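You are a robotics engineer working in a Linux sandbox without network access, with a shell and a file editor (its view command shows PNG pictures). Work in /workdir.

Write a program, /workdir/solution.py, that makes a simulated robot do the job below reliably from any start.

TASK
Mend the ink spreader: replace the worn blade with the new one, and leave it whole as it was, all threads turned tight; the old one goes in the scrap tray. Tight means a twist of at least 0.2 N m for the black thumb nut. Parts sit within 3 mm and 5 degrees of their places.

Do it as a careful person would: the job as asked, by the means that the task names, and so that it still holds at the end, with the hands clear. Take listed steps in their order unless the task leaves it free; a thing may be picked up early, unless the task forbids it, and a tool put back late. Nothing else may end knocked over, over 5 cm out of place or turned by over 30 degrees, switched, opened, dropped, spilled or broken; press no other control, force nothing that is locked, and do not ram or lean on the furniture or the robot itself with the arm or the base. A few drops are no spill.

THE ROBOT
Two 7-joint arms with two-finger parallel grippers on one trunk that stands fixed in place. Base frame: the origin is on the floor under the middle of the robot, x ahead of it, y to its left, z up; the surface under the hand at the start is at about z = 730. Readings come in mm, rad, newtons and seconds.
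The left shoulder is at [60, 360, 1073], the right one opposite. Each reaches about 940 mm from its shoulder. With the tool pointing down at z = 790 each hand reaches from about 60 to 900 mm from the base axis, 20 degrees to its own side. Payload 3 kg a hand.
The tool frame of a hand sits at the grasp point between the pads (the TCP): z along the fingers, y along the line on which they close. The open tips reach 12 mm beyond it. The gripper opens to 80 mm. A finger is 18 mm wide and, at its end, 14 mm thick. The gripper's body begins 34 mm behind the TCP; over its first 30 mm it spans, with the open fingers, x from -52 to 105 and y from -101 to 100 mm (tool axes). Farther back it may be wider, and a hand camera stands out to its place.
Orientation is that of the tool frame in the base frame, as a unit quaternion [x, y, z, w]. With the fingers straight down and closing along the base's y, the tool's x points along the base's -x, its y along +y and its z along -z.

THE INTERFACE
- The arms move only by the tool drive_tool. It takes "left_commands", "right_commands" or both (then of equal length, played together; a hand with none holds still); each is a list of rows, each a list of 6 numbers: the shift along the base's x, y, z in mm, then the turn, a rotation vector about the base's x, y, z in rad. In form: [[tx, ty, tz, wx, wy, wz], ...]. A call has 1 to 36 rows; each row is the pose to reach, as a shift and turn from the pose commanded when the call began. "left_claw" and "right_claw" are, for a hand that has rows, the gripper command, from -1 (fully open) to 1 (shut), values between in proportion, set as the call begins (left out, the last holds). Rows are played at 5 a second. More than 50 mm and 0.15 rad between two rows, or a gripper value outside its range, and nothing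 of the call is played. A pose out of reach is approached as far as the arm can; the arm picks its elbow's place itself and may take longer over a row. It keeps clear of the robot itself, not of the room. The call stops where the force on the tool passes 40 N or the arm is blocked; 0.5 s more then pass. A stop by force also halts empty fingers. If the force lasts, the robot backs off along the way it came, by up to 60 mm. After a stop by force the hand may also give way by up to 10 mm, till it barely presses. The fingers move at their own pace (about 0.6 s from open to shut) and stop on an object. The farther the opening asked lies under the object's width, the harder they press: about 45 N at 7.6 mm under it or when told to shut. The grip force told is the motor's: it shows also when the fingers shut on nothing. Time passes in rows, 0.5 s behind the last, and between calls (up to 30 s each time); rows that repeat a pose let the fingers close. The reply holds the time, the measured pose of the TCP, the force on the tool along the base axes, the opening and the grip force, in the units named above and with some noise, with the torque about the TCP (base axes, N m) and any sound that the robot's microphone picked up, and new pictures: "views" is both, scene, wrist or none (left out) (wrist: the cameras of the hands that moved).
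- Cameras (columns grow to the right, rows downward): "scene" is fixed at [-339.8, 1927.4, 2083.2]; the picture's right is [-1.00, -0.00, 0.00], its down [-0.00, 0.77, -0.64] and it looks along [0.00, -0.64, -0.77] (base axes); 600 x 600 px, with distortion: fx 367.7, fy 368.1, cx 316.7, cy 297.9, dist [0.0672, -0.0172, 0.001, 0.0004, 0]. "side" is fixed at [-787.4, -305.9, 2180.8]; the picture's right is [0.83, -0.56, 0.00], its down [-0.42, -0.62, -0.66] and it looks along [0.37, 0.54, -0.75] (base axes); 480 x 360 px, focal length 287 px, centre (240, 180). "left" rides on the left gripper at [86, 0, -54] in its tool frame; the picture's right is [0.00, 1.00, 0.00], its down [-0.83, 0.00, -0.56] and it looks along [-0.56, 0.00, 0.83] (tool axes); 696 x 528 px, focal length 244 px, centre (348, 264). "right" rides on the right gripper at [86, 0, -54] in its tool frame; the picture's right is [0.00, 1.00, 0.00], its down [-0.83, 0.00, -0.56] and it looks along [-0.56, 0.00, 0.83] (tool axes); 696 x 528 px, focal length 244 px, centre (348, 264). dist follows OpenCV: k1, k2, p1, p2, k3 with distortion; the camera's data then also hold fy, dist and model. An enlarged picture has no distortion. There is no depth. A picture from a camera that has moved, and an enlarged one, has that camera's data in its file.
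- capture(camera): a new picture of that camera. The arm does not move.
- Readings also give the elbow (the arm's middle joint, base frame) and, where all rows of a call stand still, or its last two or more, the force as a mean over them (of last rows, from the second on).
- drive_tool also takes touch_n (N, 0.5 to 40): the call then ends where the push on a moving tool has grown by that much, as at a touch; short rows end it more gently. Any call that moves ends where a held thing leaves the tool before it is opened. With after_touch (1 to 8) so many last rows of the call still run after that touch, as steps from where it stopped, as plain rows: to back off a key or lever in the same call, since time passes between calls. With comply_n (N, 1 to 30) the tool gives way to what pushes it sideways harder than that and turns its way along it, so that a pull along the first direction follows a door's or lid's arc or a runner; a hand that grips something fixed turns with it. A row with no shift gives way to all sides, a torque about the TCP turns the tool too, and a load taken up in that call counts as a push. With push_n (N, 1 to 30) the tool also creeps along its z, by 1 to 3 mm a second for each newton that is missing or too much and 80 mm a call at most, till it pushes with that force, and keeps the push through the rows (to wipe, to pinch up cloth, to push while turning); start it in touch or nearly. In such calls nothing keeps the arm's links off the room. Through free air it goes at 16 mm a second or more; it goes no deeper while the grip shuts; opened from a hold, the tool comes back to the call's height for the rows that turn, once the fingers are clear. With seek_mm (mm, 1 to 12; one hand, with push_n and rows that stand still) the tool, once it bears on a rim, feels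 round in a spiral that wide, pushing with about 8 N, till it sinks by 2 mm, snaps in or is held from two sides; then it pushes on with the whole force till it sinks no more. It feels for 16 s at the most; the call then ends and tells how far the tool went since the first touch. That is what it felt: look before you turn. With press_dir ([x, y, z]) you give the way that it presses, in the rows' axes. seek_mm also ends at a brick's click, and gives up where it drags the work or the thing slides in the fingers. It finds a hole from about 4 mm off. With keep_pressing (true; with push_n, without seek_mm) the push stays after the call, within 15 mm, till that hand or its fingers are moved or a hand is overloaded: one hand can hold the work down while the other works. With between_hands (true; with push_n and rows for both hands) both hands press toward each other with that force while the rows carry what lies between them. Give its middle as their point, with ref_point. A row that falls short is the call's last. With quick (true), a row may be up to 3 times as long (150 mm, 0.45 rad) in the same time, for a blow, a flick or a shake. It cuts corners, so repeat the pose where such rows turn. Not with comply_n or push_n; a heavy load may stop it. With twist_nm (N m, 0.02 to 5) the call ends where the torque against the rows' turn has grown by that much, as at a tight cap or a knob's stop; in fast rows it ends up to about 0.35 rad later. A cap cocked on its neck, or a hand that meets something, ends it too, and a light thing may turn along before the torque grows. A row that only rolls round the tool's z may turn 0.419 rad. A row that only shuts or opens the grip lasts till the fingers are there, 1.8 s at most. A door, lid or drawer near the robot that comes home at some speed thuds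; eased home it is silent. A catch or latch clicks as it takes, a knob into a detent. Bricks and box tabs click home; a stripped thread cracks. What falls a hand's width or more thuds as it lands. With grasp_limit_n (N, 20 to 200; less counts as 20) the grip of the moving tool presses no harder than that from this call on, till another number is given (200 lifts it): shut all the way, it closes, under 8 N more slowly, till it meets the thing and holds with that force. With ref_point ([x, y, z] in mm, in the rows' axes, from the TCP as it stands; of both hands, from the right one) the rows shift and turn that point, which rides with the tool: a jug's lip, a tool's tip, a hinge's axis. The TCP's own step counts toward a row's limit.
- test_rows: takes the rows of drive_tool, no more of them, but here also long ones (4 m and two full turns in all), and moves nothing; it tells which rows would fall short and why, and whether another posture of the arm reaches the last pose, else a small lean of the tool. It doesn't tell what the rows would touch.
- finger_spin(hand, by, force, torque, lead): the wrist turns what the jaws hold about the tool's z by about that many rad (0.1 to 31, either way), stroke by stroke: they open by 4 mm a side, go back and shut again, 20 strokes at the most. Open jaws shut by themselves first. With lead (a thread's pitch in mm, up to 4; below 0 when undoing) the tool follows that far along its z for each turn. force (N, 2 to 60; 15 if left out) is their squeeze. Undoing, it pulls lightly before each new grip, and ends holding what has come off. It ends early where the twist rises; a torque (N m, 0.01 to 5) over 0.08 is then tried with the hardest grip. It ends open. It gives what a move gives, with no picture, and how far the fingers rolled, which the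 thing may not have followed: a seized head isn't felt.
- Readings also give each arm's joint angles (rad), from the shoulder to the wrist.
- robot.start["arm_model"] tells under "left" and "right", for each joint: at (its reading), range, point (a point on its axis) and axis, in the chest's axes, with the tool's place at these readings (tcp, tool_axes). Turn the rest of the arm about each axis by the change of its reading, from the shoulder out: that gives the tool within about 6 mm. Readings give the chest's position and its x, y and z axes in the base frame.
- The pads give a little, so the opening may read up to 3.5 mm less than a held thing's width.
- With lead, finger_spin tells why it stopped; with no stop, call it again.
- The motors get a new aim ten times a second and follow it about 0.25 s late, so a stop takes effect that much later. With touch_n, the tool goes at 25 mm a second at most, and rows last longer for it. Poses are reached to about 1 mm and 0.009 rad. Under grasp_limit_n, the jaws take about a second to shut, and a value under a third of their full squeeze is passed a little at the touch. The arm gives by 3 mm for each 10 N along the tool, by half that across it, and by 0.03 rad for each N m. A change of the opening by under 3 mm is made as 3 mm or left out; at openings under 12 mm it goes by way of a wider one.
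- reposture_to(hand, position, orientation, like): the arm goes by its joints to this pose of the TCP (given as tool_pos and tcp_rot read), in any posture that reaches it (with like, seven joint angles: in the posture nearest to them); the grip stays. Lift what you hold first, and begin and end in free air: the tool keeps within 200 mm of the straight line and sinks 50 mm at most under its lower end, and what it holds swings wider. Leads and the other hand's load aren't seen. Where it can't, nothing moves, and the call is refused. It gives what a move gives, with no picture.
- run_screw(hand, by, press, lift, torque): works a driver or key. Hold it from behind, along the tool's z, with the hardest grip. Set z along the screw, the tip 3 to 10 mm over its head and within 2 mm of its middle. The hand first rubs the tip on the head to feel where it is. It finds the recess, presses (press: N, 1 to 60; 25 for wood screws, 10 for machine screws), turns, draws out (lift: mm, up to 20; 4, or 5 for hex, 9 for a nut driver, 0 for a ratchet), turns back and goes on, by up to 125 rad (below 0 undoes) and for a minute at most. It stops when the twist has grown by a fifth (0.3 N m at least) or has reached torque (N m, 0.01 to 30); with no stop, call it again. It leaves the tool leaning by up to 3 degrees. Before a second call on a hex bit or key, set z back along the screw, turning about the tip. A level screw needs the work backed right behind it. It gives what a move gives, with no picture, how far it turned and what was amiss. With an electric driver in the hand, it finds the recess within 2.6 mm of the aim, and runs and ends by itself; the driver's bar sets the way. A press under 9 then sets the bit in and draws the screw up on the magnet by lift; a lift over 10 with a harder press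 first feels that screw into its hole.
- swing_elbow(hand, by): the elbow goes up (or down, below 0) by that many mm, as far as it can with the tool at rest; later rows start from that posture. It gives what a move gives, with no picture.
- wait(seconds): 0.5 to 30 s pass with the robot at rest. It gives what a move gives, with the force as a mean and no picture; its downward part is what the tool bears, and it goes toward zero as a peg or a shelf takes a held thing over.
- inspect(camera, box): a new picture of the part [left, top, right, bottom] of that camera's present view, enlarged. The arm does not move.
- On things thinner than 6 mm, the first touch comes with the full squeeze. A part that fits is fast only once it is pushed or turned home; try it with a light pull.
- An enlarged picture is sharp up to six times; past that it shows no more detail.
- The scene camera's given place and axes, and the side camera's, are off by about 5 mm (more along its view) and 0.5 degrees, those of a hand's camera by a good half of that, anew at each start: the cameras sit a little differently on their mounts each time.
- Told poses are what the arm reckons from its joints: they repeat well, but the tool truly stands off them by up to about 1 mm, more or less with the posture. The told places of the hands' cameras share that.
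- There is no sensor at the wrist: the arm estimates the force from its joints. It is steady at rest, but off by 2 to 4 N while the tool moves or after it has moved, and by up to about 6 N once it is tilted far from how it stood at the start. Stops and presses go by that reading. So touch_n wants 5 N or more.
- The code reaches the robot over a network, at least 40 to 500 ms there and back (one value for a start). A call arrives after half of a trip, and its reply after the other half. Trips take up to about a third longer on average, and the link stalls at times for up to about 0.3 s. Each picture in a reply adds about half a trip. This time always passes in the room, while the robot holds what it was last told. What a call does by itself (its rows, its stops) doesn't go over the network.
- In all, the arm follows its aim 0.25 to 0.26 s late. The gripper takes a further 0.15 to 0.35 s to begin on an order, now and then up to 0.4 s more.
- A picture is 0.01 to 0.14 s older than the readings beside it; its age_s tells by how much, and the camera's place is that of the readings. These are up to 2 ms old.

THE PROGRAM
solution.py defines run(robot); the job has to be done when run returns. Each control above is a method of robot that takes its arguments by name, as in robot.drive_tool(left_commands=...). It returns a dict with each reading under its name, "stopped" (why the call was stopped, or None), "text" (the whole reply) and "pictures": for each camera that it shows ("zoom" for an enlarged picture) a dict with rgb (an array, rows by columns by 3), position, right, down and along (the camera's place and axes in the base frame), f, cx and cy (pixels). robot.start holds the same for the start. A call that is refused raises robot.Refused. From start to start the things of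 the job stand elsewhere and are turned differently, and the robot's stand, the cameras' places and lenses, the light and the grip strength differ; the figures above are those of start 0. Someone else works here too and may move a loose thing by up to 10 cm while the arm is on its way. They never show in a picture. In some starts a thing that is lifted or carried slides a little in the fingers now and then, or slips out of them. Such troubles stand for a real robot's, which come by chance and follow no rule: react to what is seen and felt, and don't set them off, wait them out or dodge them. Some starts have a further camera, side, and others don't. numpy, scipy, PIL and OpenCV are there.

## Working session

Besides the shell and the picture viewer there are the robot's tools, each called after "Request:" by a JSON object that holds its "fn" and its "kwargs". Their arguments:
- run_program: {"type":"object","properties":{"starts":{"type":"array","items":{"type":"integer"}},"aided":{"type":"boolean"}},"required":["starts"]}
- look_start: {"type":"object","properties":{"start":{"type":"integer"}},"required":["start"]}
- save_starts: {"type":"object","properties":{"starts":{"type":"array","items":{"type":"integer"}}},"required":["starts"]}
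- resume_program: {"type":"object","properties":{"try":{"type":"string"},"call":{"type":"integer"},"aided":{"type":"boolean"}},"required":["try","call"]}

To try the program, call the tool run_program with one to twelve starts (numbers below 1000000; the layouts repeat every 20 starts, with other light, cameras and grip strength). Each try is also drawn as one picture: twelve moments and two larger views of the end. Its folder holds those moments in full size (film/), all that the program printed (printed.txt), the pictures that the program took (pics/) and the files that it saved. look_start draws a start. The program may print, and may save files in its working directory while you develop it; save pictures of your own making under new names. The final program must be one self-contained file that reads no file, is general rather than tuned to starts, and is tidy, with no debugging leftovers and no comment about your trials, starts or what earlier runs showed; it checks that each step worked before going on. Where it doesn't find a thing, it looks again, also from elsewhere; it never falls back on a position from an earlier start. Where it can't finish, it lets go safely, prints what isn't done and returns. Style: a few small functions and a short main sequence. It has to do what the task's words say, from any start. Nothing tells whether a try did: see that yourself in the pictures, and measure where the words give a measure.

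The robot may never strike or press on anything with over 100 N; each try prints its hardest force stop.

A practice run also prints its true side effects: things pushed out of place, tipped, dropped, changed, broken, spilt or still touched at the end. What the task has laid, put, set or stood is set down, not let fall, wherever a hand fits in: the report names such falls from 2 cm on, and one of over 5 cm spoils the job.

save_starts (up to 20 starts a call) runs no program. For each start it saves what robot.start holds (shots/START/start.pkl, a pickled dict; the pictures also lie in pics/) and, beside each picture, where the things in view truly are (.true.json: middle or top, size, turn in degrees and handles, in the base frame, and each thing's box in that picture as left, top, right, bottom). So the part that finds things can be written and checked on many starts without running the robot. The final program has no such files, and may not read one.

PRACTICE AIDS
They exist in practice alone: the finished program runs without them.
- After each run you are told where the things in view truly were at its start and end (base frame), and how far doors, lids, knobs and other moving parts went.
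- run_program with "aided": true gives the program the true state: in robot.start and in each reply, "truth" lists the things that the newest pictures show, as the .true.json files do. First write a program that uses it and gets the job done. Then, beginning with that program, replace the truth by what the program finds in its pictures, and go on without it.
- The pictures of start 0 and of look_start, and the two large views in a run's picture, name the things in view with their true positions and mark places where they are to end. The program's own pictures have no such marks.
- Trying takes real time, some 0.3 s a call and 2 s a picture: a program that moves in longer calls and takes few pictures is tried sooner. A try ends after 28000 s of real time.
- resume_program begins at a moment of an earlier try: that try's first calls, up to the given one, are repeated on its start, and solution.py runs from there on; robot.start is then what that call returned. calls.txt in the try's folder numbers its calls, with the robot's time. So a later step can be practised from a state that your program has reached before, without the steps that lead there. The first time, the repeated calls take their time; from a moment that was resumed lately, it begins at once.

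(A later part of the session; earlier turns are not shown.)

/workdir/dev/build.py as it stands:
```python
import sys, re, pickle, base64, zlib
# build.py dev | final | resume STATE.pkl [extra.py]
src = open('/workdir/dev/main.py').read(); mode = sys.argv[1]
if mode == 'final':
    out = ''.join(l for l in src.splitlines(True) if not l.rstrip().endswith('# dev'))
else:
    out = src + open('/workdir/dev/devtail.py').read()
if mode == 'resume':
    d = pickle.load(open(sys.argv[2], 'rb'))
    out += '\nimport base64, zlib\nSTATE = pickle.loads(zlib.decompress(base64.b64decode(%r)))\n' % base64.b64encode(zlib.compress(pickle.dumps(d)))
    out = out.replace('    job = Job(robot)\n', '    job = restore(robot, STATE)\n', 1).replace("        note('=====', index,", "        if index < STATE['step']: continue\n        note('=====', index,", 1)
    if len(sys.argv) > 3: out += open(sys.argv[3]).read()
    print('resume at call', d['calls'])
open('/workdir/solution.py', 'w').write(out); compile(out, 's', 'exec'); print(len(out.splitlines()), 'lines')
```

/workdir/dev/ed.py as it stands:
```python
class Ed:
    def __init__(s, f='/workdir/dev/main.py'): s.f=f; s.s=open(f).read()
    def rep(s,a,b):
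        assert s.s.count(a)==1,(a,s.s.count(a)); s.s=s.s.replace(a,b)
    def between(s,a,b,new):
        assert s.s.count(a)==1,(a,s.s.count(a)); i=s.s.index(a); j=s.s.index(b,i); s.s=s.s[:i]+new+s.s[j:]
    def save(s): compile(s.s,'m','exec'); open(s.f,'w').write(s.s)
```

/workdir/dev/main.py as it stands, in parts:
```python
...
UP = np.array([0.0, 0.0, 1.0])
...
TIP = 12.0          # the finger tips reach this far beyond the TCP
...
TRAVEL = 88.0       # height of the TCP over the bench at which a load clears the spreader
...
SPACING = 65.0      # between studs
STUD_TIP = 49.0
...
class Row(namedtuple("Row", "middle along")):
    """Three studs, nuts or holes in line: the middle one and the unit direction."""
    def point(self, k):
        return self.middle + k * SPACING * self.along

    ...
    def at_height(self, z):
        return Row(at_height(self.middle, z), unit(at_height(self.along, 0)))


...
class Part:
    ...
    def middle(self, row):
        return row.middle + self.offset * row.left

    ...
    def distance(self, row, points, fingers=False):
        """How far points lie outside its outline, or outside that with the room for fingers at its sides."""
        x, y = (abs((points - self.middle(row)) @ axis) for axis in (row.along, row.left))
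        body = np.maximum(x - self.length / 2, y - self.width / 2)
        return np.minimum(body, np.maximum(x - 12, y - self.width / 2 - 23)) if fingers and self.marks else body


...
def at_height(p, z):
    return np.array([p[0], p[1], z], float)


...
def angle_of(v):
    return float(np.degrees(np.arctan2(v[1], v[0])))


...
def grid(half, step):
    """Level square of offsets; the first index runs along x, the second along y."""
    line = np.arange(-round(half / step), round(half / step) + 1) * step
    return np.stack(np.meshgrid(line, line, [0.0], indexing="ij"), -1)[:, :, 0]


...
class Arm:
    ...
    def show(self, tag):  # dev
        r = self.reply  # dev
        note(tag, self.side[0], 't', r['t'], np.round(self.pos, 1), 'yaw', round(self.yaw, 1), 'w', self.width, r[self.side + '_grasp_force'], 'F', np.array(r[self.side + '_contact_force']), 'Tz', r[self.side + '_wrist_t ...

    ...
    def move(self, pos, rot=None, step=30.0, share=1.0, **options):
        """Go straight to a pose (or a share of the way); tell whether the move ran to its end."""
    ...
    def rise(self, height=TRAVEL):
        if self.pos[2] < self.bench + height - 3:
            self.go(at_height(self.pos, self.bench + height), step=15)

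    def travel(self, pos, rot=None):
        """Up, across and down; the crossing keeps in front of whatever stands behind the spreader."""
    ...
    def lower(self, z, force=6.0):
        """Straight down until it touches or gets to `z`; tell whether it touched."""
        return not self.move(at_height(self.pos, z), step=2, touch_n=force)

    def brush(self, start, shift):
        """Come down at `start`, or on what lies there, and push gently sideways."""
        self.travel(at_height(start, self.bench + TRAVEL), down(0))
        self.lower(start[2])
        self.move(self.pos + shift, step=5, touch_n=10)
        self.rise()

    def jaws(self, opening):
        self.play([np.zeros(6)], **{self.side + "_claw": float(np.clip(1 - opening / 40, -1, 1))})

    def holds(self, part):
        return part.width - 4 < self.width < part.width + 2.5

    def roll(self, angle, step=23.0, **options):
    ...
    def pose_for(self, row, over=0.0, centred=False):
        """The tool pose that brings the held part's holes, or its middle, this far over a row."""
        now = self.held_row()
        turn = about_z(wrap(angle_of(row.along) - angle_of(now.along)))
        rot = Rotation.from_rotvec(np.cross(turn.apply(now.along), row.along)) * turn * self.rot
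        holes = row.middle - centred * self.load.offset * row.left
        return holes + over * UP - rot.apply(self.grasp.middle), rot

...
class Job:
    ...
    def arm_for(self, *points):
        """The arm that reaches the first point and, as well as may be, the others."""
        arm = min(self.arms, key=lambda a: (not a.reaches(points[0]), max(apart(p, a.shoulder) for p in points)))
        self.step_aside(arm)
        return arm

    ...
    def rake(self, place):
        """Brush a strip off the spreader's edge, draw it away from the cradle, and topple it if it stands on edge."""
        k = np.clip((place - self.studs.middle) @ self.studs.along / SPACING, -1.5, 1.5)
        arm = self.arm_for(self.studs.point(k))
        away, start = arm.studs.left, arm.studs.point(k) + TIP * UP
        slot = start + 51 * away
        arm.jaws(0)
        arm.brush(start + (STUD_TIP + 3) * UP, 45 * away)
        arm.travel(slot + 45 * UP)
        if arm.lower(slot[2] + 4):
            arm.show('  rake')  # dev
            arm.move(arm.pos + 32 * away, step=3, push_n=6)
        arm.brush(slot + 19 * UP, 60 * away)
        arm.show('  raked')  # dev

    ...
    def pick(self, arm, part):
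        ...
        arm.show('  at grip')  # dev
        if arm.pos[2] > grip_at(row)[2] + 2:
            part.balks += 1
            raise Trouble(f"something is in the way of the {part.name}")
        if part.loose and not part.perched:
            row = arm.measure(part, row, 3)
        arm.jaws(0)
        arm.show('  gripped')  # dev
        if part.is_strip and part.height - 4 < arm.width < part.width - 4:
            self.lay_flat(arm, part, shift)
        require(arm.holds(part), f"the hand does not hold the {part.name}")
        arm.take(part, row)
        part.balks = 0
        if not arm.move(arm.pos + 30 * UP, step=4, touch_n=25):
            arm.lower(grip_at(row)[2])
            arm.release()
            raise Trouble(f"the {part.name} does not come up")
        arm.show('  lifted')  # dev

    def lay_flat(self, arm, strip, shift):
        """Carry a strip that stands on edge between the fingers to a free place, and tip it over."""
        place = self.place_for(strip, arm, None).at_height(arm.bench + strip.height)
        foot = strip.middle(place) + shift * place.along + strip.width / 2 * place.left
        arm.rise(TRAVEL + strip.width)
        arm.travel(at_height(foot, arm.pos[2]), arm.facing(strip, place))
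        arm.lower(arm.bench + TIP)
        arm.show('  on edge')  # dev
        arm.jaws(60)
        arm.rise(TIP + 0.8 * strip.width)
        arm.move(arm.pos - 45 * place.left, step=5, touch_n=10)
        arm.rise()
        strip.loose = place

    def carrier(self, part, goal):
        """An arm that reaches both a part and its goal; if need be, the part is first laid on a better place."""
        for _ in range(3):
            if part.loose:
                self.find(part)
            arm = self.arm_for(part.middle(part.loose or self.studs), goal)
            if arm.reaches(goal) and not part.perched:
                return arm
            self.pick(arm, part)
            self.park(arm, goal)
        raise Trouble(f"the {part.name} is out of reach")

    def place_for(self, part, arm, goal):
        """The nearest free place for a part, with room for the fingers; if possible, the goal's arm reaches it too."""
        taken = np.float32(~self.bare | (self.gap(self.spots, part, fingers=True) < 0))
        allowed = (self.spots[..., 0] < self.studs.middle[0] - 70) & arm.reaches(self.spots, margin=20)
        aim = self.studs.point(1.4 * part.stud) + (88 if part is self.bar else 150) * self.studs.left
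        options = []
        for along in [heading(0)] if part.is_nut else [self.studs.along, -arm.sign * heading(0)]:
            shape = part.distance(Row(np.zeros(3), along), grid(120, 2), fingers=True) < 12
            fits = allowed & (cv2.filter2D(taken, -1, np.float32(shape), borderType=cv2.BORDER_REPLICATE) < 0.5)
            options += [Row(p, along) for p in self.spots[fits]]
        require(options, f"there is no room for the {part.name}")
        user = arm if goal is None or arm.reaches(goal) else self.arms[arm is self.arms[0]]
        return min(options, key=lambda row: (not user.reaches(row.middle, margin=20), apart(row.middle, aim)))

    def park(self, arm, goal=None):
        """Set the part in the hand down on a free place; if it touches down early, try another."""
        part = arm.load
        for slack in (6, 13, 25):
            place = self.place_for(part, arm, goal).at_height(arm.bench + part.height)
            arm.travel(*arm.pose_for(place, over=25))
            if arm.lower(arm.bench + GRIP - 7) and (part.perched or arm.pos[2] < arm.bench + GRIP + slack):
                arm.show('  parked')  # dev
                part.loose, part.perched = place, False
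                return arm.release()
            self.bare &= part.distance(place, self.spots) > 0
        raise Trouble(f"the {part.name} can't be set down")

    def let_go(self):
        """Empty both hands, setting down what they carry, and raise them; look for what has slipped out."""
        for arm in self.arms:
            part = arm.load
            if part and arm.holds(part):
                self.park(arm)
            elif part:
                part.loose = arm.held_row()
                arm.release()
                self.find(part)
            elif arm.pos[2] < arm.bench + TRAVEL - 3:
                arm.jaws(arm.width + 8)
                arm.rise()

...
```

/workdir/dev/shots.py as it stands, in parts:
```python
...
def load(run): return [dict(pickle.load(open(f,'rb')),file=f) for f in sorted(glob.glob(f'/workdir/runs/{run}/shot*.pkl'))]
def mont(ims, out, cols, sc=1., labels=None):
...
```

```bash
cd /workdir; for s in 13 14 16; do echo "#### $s"; sed -n '/===== 7/,$p' runs/041_start$s/log.txt | grep -v "oblong\|ends\|found  $\|match\|settle" | cut -c1-190 | head -34; echo; done
```

```text
#### 13
===== 7 putting the worn blade in the scrap tray calls 261
  at grip l t 570.1 [568.4 -59.2 769.7] yaw -90.2 w 64.1 0.0 F [-0.1  0.8 -0.8] Tz 0.05 q [ 0.8 -0.1  1.7 -1. ]  
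  gripped l t 571.9 [568.2 -59.2 769.4] yaw -90.2 w 49.7 35.5 F [ 0.5  0.5 -0.8] Tz 0.12 q [ 0.8 -0.1  1.7 -1. ]  
  lifted l t 574.5 [568.4 -59.4 799.4] yaw -90.3 w 49.7 35.0 F [-1.3 -0.4 -3.3] Tz 0.08 q [ 0.8 -0.1  1.8 -1. ]  
DROP 64 worn blade 0 hand [-12.  72.  88.] [([-40.0, 37.0, 19.0], -90.0, 37)]
   STOP l t 582.4 [568.7  12.8 818.1] yaw -67.8 w 0.0 27.7 F [ 0.8 -0.1 -0.5] Tz 0.06 q [ 0.8 -0.2  2.  -0.7] the held thing left the tool 
TROUBLE the worn blade slipped out of the hand
   strip 67 worn blade Row(middle=array([549.31, -23.72, 761.1 ]), along=array([-0.01,  1.  ,  0.03])) 0.97 [np.float32(0.95555556), np.float32(0.9345115)]
  rake l t 617.2 [529.9  13.2 764.6] yaw 0.0 w 0.0 27.3 F [-0.9 -1.2 -0.7] Tz 0.1 q [ 1.  -0.4  2.   0.3] stopped in row 14 (left hand): TOUCH 
  raked l t 636.0 [471.1  11.9 818.4] yaw -0.0 w 0.0 27.3 F [-0.4  0.5 -1.7] Tz -0.04 q [ 1.1 -0.4  2.2  0.5]  
   strip 69 worn blade Row(middle=array([549.81, -23.22, 759.1 ]), along=array([0., 1., 0.])) 1.0 [np.float32(0.95555556), np.float32(0.950447)]
   found  perched
   strip 72 worn blade Row(middle=array([549.31, -21.22, 760.2 ]), along=array([ 0.02,  1.  , -0.05])) 1.05 [np.float32(0.95555556), np.float32(0.95555556)]
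  rake r t 689.9 [529.2 -22.7 764.4] yaw 0.0 w 0.0 26.8 F [-0.7  0.3  1.2] Tz 0.19 q [-0.   0.6  2.   1.1] stopped in row 14 (right hand): TOUCH 
  raked r t 708.8 [470.8 -24.2 817.9] yaw 0.0 w 0.0 27.5 F [-1.1  1.3 -0.4] Tz -0.02 q [-0.1  0.7  2.2  1.2]  
   strip 74 worn blade Row(middle=array([549.81, -21.72, 759.2 ]), along=array([ 0.02,  1.  , -0.03])) 1.15 [np.float32(0.95555556), np.float32(0.95555556)]
   found  perched
   measure worn blade [-0.28 -1.63  1.  ] [-1.26  0.01  0.06] 0.02
  at grip l t 749.0 [536.8 -46.6 766.4] yaw -89.7 w 63.8 0.0 F [-0.3 -0.9 -0.2] Tz 0.09 q [ 1.1 -0.4  1.9 -1.2] stopped in row 20 (left hand): TOUCH 
  gripped l t 750.9 [536.8 -47.8 769.7] yaw -89.7 w 18.7 35.3 F [-2.   1.9  4.1] Tz 0.04 q [ 1.1 -0.4  1.9 -1.2]  
  SHORT of [ 405.09 -323.14  865.  ] -89.79 [1.314, 0.846, -0.363, 1.389, 0.333, 0.96, -0.693]
   l t 756.0 [ 428.  -273.9  864.4] yaw -89.8 w 8.4 34.8 F [ 0.2 -1.1 -3.1] Tz 0.05 q [ 1.3 -0.4  1.4 -0.7]  
  SHORT of [ 405.09 -323.14  865.  ] -89.79 [1.314, 0.845, -0.363, 1.389, 0.332, 0.96, -0.693]
   l t 757.0 [ 428.1 -273.7  864.5] yaw -89.8 w 8.4 35.1 F [ 0.3 -1.1 -3.2] Tz 0.04 q [ 1.3 -0.4  1.4 -0.7]  
  SHORT of [ 405.09 -323.14  865.  ] -89.79 [1.314, 0.845, -0.363, 1.389, 0.332, 0.96, -0.693]
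   l t 758.0 [ 428.1 -273.7  864.4] yaw -89.8 w 8.4 35.1 F [ 0.3 -1.1 -3. ] Tz 0.04 q [ 1.3 -0.4  1.4 -0.7]  
TROUBLE a place is out of reach
   strip 81 worn blade Row(middle=array([629.81, -85.02, 762.2 ]), along=array([ 0.16, -0.97, -0.16])) 0.11 [np.float32(0.31111112), np.float32(0.27132684)]
   caught Row(middle=array([629.81, -85.02, 762.2 ]), along=array([ 0.16, -0.97, -0.16])) 0.11
  raked r t 819.6 [470.  -21.4 818.7] yaw 0.3 w 0.0 25.3 F [-0.1  0.7 -1.6] Tz 0.04 q [-0.1  0.7  2.2  1.2]  
   strip 83 worn blade Row(middle=array([622.31, -85.52, 770.2 ]), along=array([-0.25,  0.94,  0.24])) 0.1 [np.float32(0.31111112), np.float32(0.27817547)]
   caught Row(middle=array([597.02, -62.08, 775.2 ]), along=array([0.24, 0.97, 0.06])) 0.11
   strip 85 worn blade Row(middle=array([ 432.  , -178.15,  747.2 ]), along=array([-0.1 ,  0.99,  0.  ])) 0.09 [np.float32(0.25842503), np.float32(0.008968479)]
   caught Row(middle=array([ 432.  , -178.15,  747.2 ]), along=array([-0.1 ,  0.99,  0.  ])) 0.09

#### 14
===== 7 putting the worn blade in the scrap tray calls 250
  at grip l t 492.5 [718.1  89.9 769.2] yaw -90.2 w 63.9 0.2 F [0.2 2.4 0.9] Tz 0.14 q [ 0.2  0.3  1.5 -1. ]  
  gripped l t 494.2 [718.2  90.  769.1] yaw -90.2 w 49.6 37.0 F [-0.2  1.8  1.6] Tz 0.17 q [ 0.2  0.3  1.5 -1. ]  
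  lifted l t 496.5 [717.5  90.6 799.3] yaw -90.2 w 49.6 37.0 F [ 0.9  1.1 -1.8] Tz 0.08 q [ 0.2  0.3  1.5 -1. ]  
DROP 64 worn blade 0 hand [-14.  70.  88.] [([-45.0, 48.0, 17.0], -90.0, 31)]
   STOP l t 503.4 [716.8 160.3 817.7] yaw -61.6 w 0.0 28.5 F [ 1.  -0.4  0. ] Tz -0.17 q [ 0.1  0.2  1.6 -0.7] the held thing left the tool 
TROUBLE the worn blade slipped out of the hand
   strip 67 worn blade Row(middle=array([695.42, 139.7 , 756.8 ]), along=array([ 0.02,  1.  , -0.03])) 0.91 [np.float32(0.7441579), np.float32(0.7976628)]
  rake l t 533.2 [679.9 161.4 766. ] yaw 0.2 w 0.0 28.5 F [-0.8  0.8  1. ] Tz 0.2 q [0.3 0.  1.8 0.3] stopped in row 14 (left hand): TOUCH 
  raked l t 550.3 [620.2 161.  817.9] yaw -0.2 w 0.0 28.4 F [0.  1.1 0.7] Tz 0.17 q [0.3 0.  2.  0.3]  
   strip 69 worn blade Row(middle=array([695.42, 138.2 , 756.8 ]), along=array([0., 1., 0.])) 0.98 [np.float32(0.5777778), np.float32(0.6767525)]
   found  perched
   strip 72 worn blade Row(middle=array([696.92, 138.7 , 753.8 ]), along=array([ 0.01,  1.  , -0.02])) 0.97 [np.float32(0.84444445), np.float32(0.8888889)]
  rake l t 592.1 [680.1 138.4 766.1] yaw -0.1 w 0.0 28.9 F [-0.7  0.7  1.1] Tz 0.06 q [0.3 0.  1.7 0.4] stopped in row 14 (left hand): TOUCH 
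  raked l t 609.3 [619.8 138.2 817.6] yaw 0.3 w 0.0 28.5 F [0.6 1.  0.4] Tz 0.23 q [0.3 0.1 2.  0.4]  
   strip 74 worn blade Row(middle=array([696.42, 139.2 , 754.8 ]), along=array([ 0.02,  1.  , -0.03])) 0.9 [np.float32(0.84444445), np.float32(0.87396264)]
   found  perched
   measure worn blade [-1.33 -0.51  2.69] [-0.98  0.01  0.18] 0.05
  at grip l t 641.2 [682.1 114.9 766.4] yaw -90.0 w 63.5 0.0 F [0.5 0.9 1.5] Tz 0.14 q [ 0.1  0.3  1.7 -1. ] stopped in row 17 (left hand): TOUCH 
  gripped l t 642.8 [681.9 114.7 765.9] yaw -90.0 w 0.0 29.3 F [0.2 1.2 1.4] Tz 0.16 q [ 0.1  0.3  1.7 -1. ]  
TROUBLE the hand does not hold the worn blade
   strip 81 worn blade Row(middle=array([686.93, 138.39, 735.8 ]), along=array([-0.01, -1.  , -0.02])) 0.54 [np.float32(0.0), np.float32(0.16623202)]
  rake l t 680.5 [680.1 140.2 751. ] yaw 0.1 w 0.0 28.8 F [0.3 2.  1.7] Tz 0.06 q [0.3 0.1 1.7 0.4] stopped in row 21 (left hand): TOUCH 
  SHORT of [650.7 139.6 817.8] False [0.278, 0.611, 0.082, 1.908, -0.077, 0.628, 0.408]
   l t 685.3 [647.3 140.2 814.5] yaw 0.1 w 0.0 29.2 F [0.4 0.9 0.6] Tz 0.05 q [0.3 0.1 1.9 0.4]  
  raked l t 698.6 [619.8 139.1 817.6] yaw 0.1 w 0.0 29.3 F [-0.6  1.8  0.3] Tz 0.07 q [0.3 0.1 2.  0.4]  
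   strip 83 worn blade Row(middle=array([672.93, 139.39, 734.8 ]), along=array([ 0.04, -1.  ,  0.  ])) 0.2 [np.float32(0.2077568), np.float32(0.2888889)]
   caught Row(middle=array([672.93, 139.39, 734.8 ]), along=array([ 0.04, -1.  ,  0.  ])) 0.2
   strip 85 worn blade Row(middle=array([671.01, 139.32, 738.8 ]), along=array([-0.03,  1.  ,  0.  ])) 0.78 [np.float32(0.04781556), np.float32(0.12131121)]
  rake l t 737.5 [680.6  91.1 751.1] yaw 0.1 w 0.0 28.7 F [0.1 0.6 1.4] Tz -0.06 q [0.3 0.1 1.6 0.5] stopped in row 21 (left hand): TOUCH 
  SHORT of [649.8  90.2 817.8] False [0.346, 0.656, 0.089, 1.826, -0.096, 0.665, 0.494]
   l t 742.2 [647.5  90.8 814.3] yaw 0.1 w 0.0 28.8 F [ 0.2  1.7 -0.6] Tz 0.05 q [0.3 0.1 1.8 0.5]  
  raked l t 755.6 [619.3  90.7 818.2] yaw 0.1 w 0.0 29.2 F [ 0.7  1.2 -0.3] Tz 0.06 q [0.4 0.1 1.9 0.5]  
   strip 87 worn blade Row(middle=array([659.01, 137.82, 736.8 ]), along=array([0.03, 1.  , 0.  ])) 0.76 [np.float32(0.20704727), np.float32(0.022723643)]

#### 16
===== 7 putting the worn blade in the scrap tray calls 263
  at grip l t 531.6 [567.7  40.2 769.4] yaw -90.3 w 64.0 0.1 F [ 0.1 -0.5  0.9] Tz 0.11 q [ 0.4  0.1  2.  -0.9]  
  gripped l t 533.4 [567.7  40.3 769.2] yaw -90.3 w 49.8 42.8 F [-0.2 -0.6  1.2] Tz 0.08 q [ 0.4  0.1  2.  -0.9]  
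DROP 64 worn blade 0 hand [-14.   1.  70.] [([-14.0, 1.0, 28.0], -90.0, 0)]
TROUBLE the worn blade slipped out of the hand
   strip 67 worn blade Row(middle=array([580.54,  42.03, 761.9 ]), along=array([ 0.03,  1.  , -0.05])) 0.29 [np.float32(0.6449425), np.float32(0.6642348)]
   caught Row(middle=array([580.54,  42.03, 761.9 ]), along=array([ 0.03,  1.  , -0.05])) 0.31
   found fitted 
  at grip l t 579.0 [568.1  39.7 770. ] yaw -90.0 w 63.7 0.1 F [ 1.  -0.8  2.4] Tz -0.02 q [ 0.5  0.   2.  -1. ]  
  gripped l t 580.7 [568.2  39.6 769.7] yaw -90.0 w 49.5 43.3 F [ 1.3 -0.4  1.5] Tz 0.05 q [ 0.5  0.   2.  -1. ]  
  lifted l t 583.1 [568.   40.2 799.6] yaw -90.0 w 49.5 43.1 F [ 0.4 -2.1 -1.6] Tz 0.02 q [ 0.5  0.   2.  -1. ]  
DROP 68 worn blade 0 hand [-29. 125.  88.] [([-49.0, 79.0, 17.0], -88.0, 26)]
   STOP l t 590.4 [552.  165.2 817.8] yaw -55.8 w 0.0 30.8 F [ 0.1 -0.6 -0.6] Tz -0.07 q [ 0.5 -0.1  2.3 -0.7] the held thing left the tool 
TROUBLE the worn blade slipped out of the hand
   strip 71 worn blade Row(middle=array([542.54, 119.93, 754.9 ]), along=array([-0.03,  1.  , -0.03])) 0.82 [np.float32(0.34541342), np.float32(0.4935978)]
  rake l t 621.3 [529.9 137.9 767.3] yaw 0.0 w 0.0 33.2 F [1.5 0.1 1.7] Tz 0.13 q [ 0.6 -0.1  2.3  0.3] stopped in row 13 (left hand): TOUCH 
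  raked l t 638.5 [469.7 138.2 816.9] yaw -0.1 w 0.0 32.7 F [ 1.5 -0.6 -1.5] Tz -0.06 q [ 0.7 -0.2  2.5  0.4]  
   strip 73 worn blade Row(middle=array([541.04, 117.93, 751.9 ]), along=array([-0.01,  1.  , -0.02])) 0.81 [np.float32(0.08438369), np.float32(0.35936874)]
   found  perched
   strip 76 worn blade Row(middle=array([539.54, 117.83, 755.9 ]), along=array([-0.02,  1.  ,  0.02])) 0.7 [np.float32(0.18185088), np.float32(0.2422535)]
  rake l t 681.5 [529.8 118.8 767.1] yaw -0.2 w 0.0 32.3 F [0.4 0.3 2.4] Tz -0.01 q [ 0.6 -0.1  2.3  0.3] stopped in row 13 (left hand): TOUCH 
  raked l t 698.8 [470.2 118.1 817.6] yaw 0.3 w 0.0 31.9 F [-0.1 -0.5  0.1] Tz -0.05 q [ 0.7 -0.2  2.5  0.4]  
   strip 78 worn blade Row(middle=array([539.54, 117.83, 755.9 ]), along=array([-0.02,  1.  ,  0.02])) 0.64 [np.float32(0.062790215), np.float32(0.25809368)]
   found  perched
   measure worn blade [0.29 1.37 0.86] [-0.4  -0.   -0.57] 0.02
  at grip l t 727.1 [526.9 142.8 766.2] yaw -88.2 w 64.0 0.0 F [-0.2 -0.7  1.8] Tz 0.07 q [ 0.4  0.   2.3 -1.1] stopped in row 17 (left hand): TOUCH 
TROUBLE something is in the way of the worn blade
   strip 85 worn blade Row(middle=array([539.54, 119.53, 755.9 ]), along=array([ 0.  ,  1.  , -0.02])) 0.7 [np.float32(0.11843287), np.float32(0.23967858)]
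  rake l t 764.4 [529.9 117.9 767.4] yaw 0.0 w 0.0 33.0 F [ 0.7 -0.8  1.9] Tz 0.04 q [ 0.5 -0.   2.3  0.4] stopped in row 12 (left hand): TOUCH 
  raked l t 781.6 [469.8 117.9 817.7] yaw 0.0 w 0.0 33.1 F [ 1.4 -0.6 -1.8] Tz 0.06 q [ 0.6 -0.1  2.5  0.5]  
   strip 87 worn blade Row(middle=array([540.04, 118.03, 754.9 ]), along=array([-0.01,  1.  ,  0.  ])) 0.69 [np.float32(0.05095631), np.float32(0.24797921)]
   found  perched
   measure worn blade [-0.56  0.72  0.82] [-0.71 -0.01 -0.4 ] 0.02
  at grip l t 809.9 [526.  129.9 766.1] yaw -89.0 w 64.0 0.1 F [ 0.2 -1.2  1. ] Tz 0.06 q [ 0.3  0.1  2.3 -1. ] stopped in row 17 (left hand): TOUCH 
```

```bash
cd /workdir/dev; cat room.py | head -60; ls -d ../runs/03[137]_* ../runs/041_* | wc -l
```

```text
import sys,os; sys.path.insert(0,'/workdir/dev'); os.chdir('/tmp')
from shots import *; from main import *
def view(s): return View(s, s['tool'], s['mount'])
if __name__=='__main__':
    ims=[]
    for r in sys.argv[1:]:
        S=load(r); d=pickle.load(open(f'/workdir/runs/{r}/state01.pkl','rb')); P=d['centre']+grid(400,2)
        for s in S[:2]: ims.append(np.uint8(np.clip(view(s).plan(P),0,255))[::-1,::-1])
        ims.append(np.uint8(np.clip(d['room']*4.,0,255))[::-1,::-1])
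    mont(ims,'/tmp/m.png',3,1.2)
42
```

```bash
cd /workdir/dev; cat > t11.py <<'E'
import os, glob, pickle, sys, numpy as np, cv2
os.chdir('/tmp'); sys.path.insert(0, '/workdir/dev'); import main as M; from shots import mont
runs = {}
for d in sorted(glob.glob('/workdir/runs/03[13]_*')):
    runs[int(d.split('start')[1]) % 20] = d
class A(M.Arm):
    def __init__(s, side): s.side = side; s.sign = 1 if side == 'left' else -1; s.shoulder = np.array([60.0, 360.0 * s.sign, 0.0])
M.Arm = lambda robot, side: A(side)
rich = lambda x: x and M.Row(x[1], x[2])
ims = []
for lay, d in sorted(runs.items()):
    s = pickle.load(open(d + '/state03.pkl', 'rb')); job = M.Job(None); job.step_aside = lambda arm: None
    P = [*job.nuts, job.bar, job.worn, job.new, job.tray, job.cradle]
    for p, q in zip(P, s['parts']): p.loose = rich(q['loose'])
    job.studs = rich(s['studs']); job.bare = s['room'] > 0; job.spots = s['centre'] + M.grid(400, 2); out = []
    for p in P[:4]:
        arm = job.arm_for(job.studs.point(p.stud)); p.loose = job.place_for(p, arm, None)
        r = p.loose.middle - job.studs.middle; out.append('%s(%d,%d)%s' % (arm.side[0], r @ job.studs.left, r @ job.studs.along, '' if p.is_nut else ' %d' % M.angle_of(p.loose.along)))
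    print(lay, np.round(job.studs.middle[:2]), *out)
    im = np.dstack([np.uint8(job.bare) * 90 + 40] * 3)
    for p, c in zip(P, [(0, 0, 0)] * 3 + [(255, 255, 255), 0, (0, 200, 0), (200, 0, 0), (160, 110, 50)]):
        if p.loose: im[p.distance(p.loose, job.spots) < 0] = c
    ims.append(im[::-1, ::-1][130:350, 10:390])
mont(ims, '/tmp/m.png', 4, 0.9, [str(k) for k in sorted(runs)])
E
python3 t11.py
```

```text
0 [731.  89.] l(149,-91) l(149,90) l(149,0) l(87,0) 89
1 [731. -61.] r(172,-90) l(149,91) r(149,0) r(87,33) 89
2 [681. -59.] r(150,-91) l(149,90) r(149,0) r(87,0) 90
3 [581. -60.] r(207,-92) l(149,90) r(101,10) r(87,158) 0
4 [681.  90.] l(150,-91) l(150,90) l(150,0) l(88,0) 90
5 [731.  90.] l(150,-90) l(176,91) l(182,0) l(84,-115) 89
6 [731.  40.] r(150,-91) l(150,90) l(150,0) l(88,0) 89
7 [681.  39.] r(150,-90) l(149,91) l(150,0) l(88,0) 89
8 [ 631. -110.] r(150,-90) r(150,91) r(150,0) r(88,0) 89
9 [582. -60.] r(149,-91) l(149,90) r(149,0) r(87,0) 89
10 [581. -10.] r(170,-90) l(163,97) r(187,0) r(88,-157) 0
11 [681.  40.] r(149,-90) l(149,91) l(149,0) l(87,0) 89
12 [581.  40.] r(196,-57) l(150,68) l(188,32) l(86,-237) 90
13 [581. -60.] r(149,-90) l(149,91) r(149,0) r(87,0) 90
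14 [730.  91.] l(206,-90) l(149,91) l(101,17) l(185,151) 90
15 [731. -10.] r(150,-91) l(149,90) r(149,0) r(87,0) 89
16 [581.  40.] r(149,-91) l(149,90) l(149,0) l(87,0) 89
17 [631. -60.] r(149,-79) l(149,90) r(183,0) r(87,0) 89
18 [731. -10.] r(149,-91) l(149,90) r(149,0) r(87,0) 89
19 [681.  40.] r(149,-91) l(149,90) l(149,0) l(87,0) 90
```

View /tmp/m.png

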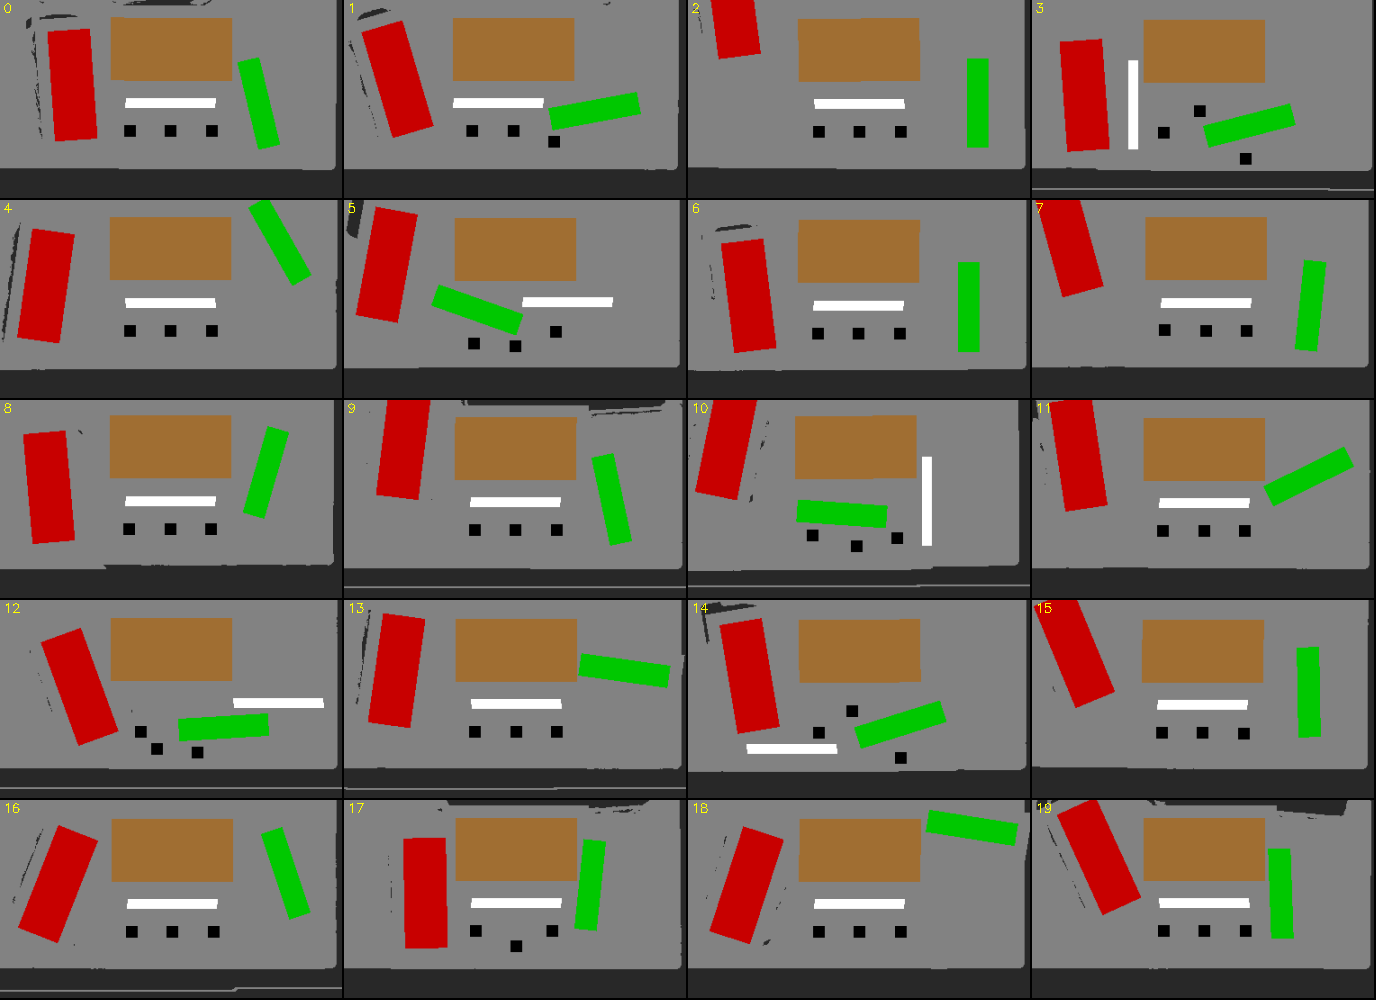

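```bash
cd /workdir/dev; python3 - <<'E'
from ed import Ed
e = Ed()
e.rep('''        aim = self.studs.point(1.4 * part.stud) + (88 if part is self.bar else 150) * self.studs.left
''', '''        allowed &= arm.sign * self.spots[..., 1] > -190
        aim = self.studs.point(2.4 * part.is_nut * (part.stud or arm.sign)) + 165 * self.studs.left
''')
e.rep('''        """The nearest free place for a part, with room for the fingers; if possible, the goal's arm reaches it too."""''',
      '''        """A free place with room for the fingers, well clear of the cradle and, if possible, in reach of the goal's arm."""''')
# a strip on edge is an ordinary load
e.rep('''        return part.width - 4 < self.width < part.width + 2.5
''', '''        """Whether the opening fits a part; one that has fallen may be held on edge."""
        return (part.height if part.perched else part.width) - 4 < self.width < part.width + 2.5
''')
e.rep('''        if part.is_strip and part.height - 4 < arm.width < part.width - 4:
            self.lay_flat(arm, part, shift)
''', '')
e.between('    def lay_flat(self, arm, strip, shift):', '    def carrier(self, part, goal):', '')
e.rep('''        part = arm.load
        for slack in (6, 13, 25):
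''', '''        part = arm.load
        if arm.width < part.width - 4:
            return self.lay_flat(arm, goal)
        for slack in (6, 13, 25):
''')
e.rep('''    def let_go(self):''', '''    def lay_flat(self, arm, goal):
        """Stand a part that is held on edge on a free place, and tip it over."""
        part = arm.load
        place = self.place_for(part, arm, goal).at_height(arm.bench + part.height)
        pos, rot = arm.pose_for(place)
        arm.rise(TRAVEL + part.width)
        arm.travel(at_height(pos + part.width / 2 * place.left, arm.pos[2]), rot)
        arm.lower(arm.bench + TIP)
        arm.show('  on edge')  # dev
        part.loose, part.perched, arm.load = place, False, None
        arm.jaws(60)
        arm.rise(TIP + 0.8 * part.width)
        arm.move(arm.pos - 45 * place.left, step=5, touch_n=10)
        arm.rise()

    def let_go(self):''')
e.rep('''        k = np.clip((place - self.studs.middle) @ self.studs.along / SPACING, -1.5, 1.5)
''', '''        k = np.clip((place - self.studs.middle) @ self.studs.along // SPACING + 0.5, -1.5, 1.5)
''')
e.rep('arm.brush(start + (STUD_TIP + 3) * UP, 45 * away)', 'arm.brush(start + (self.worn.seat + 2) * UP, 45 * away)')
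e.save()
E
python3 t11.py
```

```text
0 [731.  89.] l(169,-135) l(192,152) l(156,114) l(121,-11) 89
1 [731. -61.] r(176,-152) l(169,155) r(174,-238) r(171,0) 89
2 [681. -59.] r(165,-155) l(164,156) r(127,-155) r(165,0) 90
3 [581. -60.] r(174,-171) l(165,156) r(209,-110) r(91,36) 89
4 [681.  90.] l(164,-155) l(164,156) l(202,156) l(164,0) 90
5 [731.  90.] l(165,-156) l(166,155) l(204,155) l(84,-115) 89
6 [731.  40.] r(164,-155) l(164,134) l(126,138) l(130,-11) 89
7 [681.  39.] r(164,-148) l(165,155) l(127,155) l(164,1) 89
8 [ 631. -110.] r(164,-156) r(164,155) r(202,-156) r(164,0) 89
9 [582. -60.] r(167,-153) l(165,156) r(129,-143) r(165,0) 89
10 [581. -10.] r(164,-156) l(164,155) r(202,-156) r(191,-2) 90
11 [681.  40.] r(164,-156) l(165,155) l(127,155) l(165,0) 89
12 [581.  40.] r(188,-179) l(198,144) l(206,230) l(120,320) -180
13 [581. -60.] r(165,-156) l(165,155) r(127,-156) r(165,0) 90
14 [730.  91.] l(172,-164) l(165,155) l(203,155) l(91,49) 90
15 [731. -10.] r(164,-155) l(165,156) r(202,-156) r(165,0) 89
16 [581.  40.] r(165,-155) l(165,156) l(127,156) l(165,0) 89
17 [631. -60.] r(172,-151) l(165,104) r(208,-189) r(129,0) 89
18 [731. -10.] r(165,-155) l(165,148) r(127,-155) r(165,-1) 89
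19 [681.  40.] r(191,-155) l(165,156) l(127,156) l(165,0) 90
```

View /tmp/m.png

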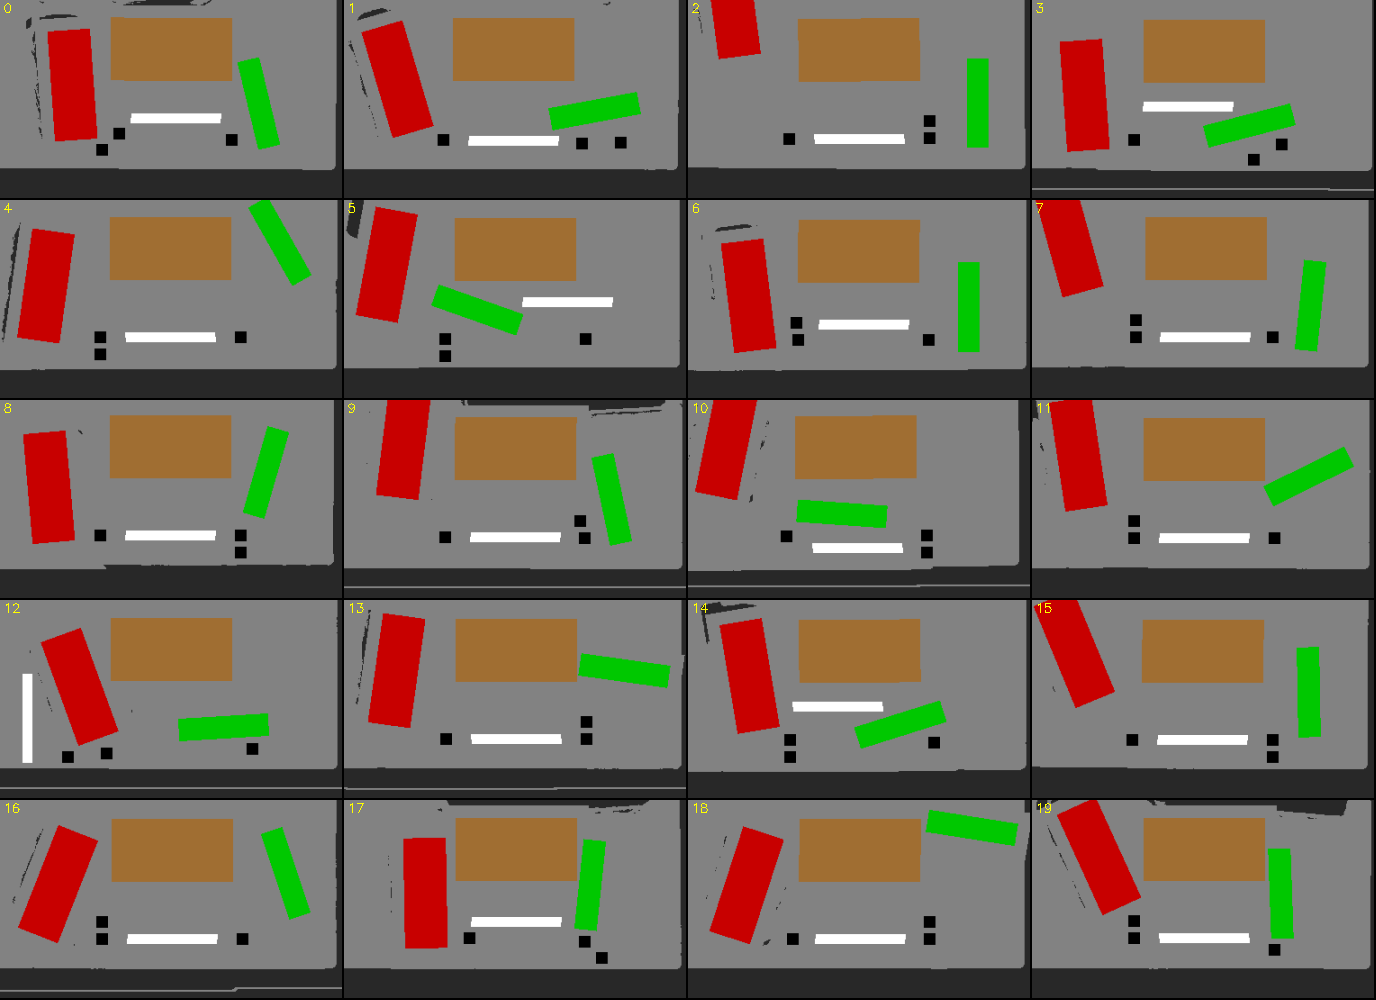

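```bash
cd /workdir/dev; python3 - <<'E'
from ed import Ed
e = Ed()
e.rep('''        aim = self.studs.point(2.4 * part.is_nut * (part.stud or arm.sign)) + 165 * self.studs.left
''', '''        k, away = (2.4 * (part.stud or arm.sign), 135) if part.is_nut else (0, 165)
        aim = self.studs.point(k) + away * self.studs.left
''')
e.save()
E
python3 t11.py; cd ..; cp dev/main.py dev/main_v8.py; python3 dev/build.py dev; cat dev/x_slip3.py >> solution.py
```

```text
0 [731.  89.] l(143,-129) l(134,114) l(96,116) l(177,0) 89
1 [731. -61.] r(176,-152) l(135,127) r(174,-238) r(171,0) 89
2 [681. -59.] r(135,-155) l(134,156) r(97,-155) r(165,0) 90
3 [581. -60.] r(174,-171) l(135,156) r(209,-110) r(91,36) 89
4 [681.  90.] l(134,-155) l(134,156) l(172,156) l(164,0) 90
5 [731.  90.] l(135,-156) l(140,161) l(178,155) l(180,-32) 89
6 [731.  40.] r(134,-155) l(126,138) l(164,134) l(168,-15) 89
7 [681.  39.] r(134,-152) l(135,155) l(97,155) l(164,0) 89
8 [ 631. -110.] r(148,-156) r(134,155) r(112,-112) r(164,0) 89
9 [582. -60.] r(139,-147) l(135,156) r(177,-155) r(165,2) 89
10 [581. -10.] r(134,-155) l(156,156) r(172,-154) r(191,-2) 90
11 [681.  40.] r(134,-156) l(135,155) l(97,156) l(165,0) 89
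12 [581.  40.] r(84,-173) l(196,138) l(134,68) l(120,320) -180
13 [581. -60.] r(135,-156) l(135,155) r(97,-156) r(165,0) 90
14 [730.  91.] l(170,-170) l(135,129) l(171,167) l(91,49) 90
15 [731. -10.] r(134,-155) l(135,156) r(172,-155) r(165,0) 89
16 [581.  40.] r(135,-155) l(135,156) l(97,156) l(165,0) 89
17 [631. -60.] r(172,-151) l(135,104) r(136,-229) r(171,0) 89
18 [731. -10.] r(135,-155) l(135,156) r(97,-155) r(165,0) 89
19 [681.  40.] r(191,-155) l(135,156) l(173,156) l(165,0) 90
1097 lines
```

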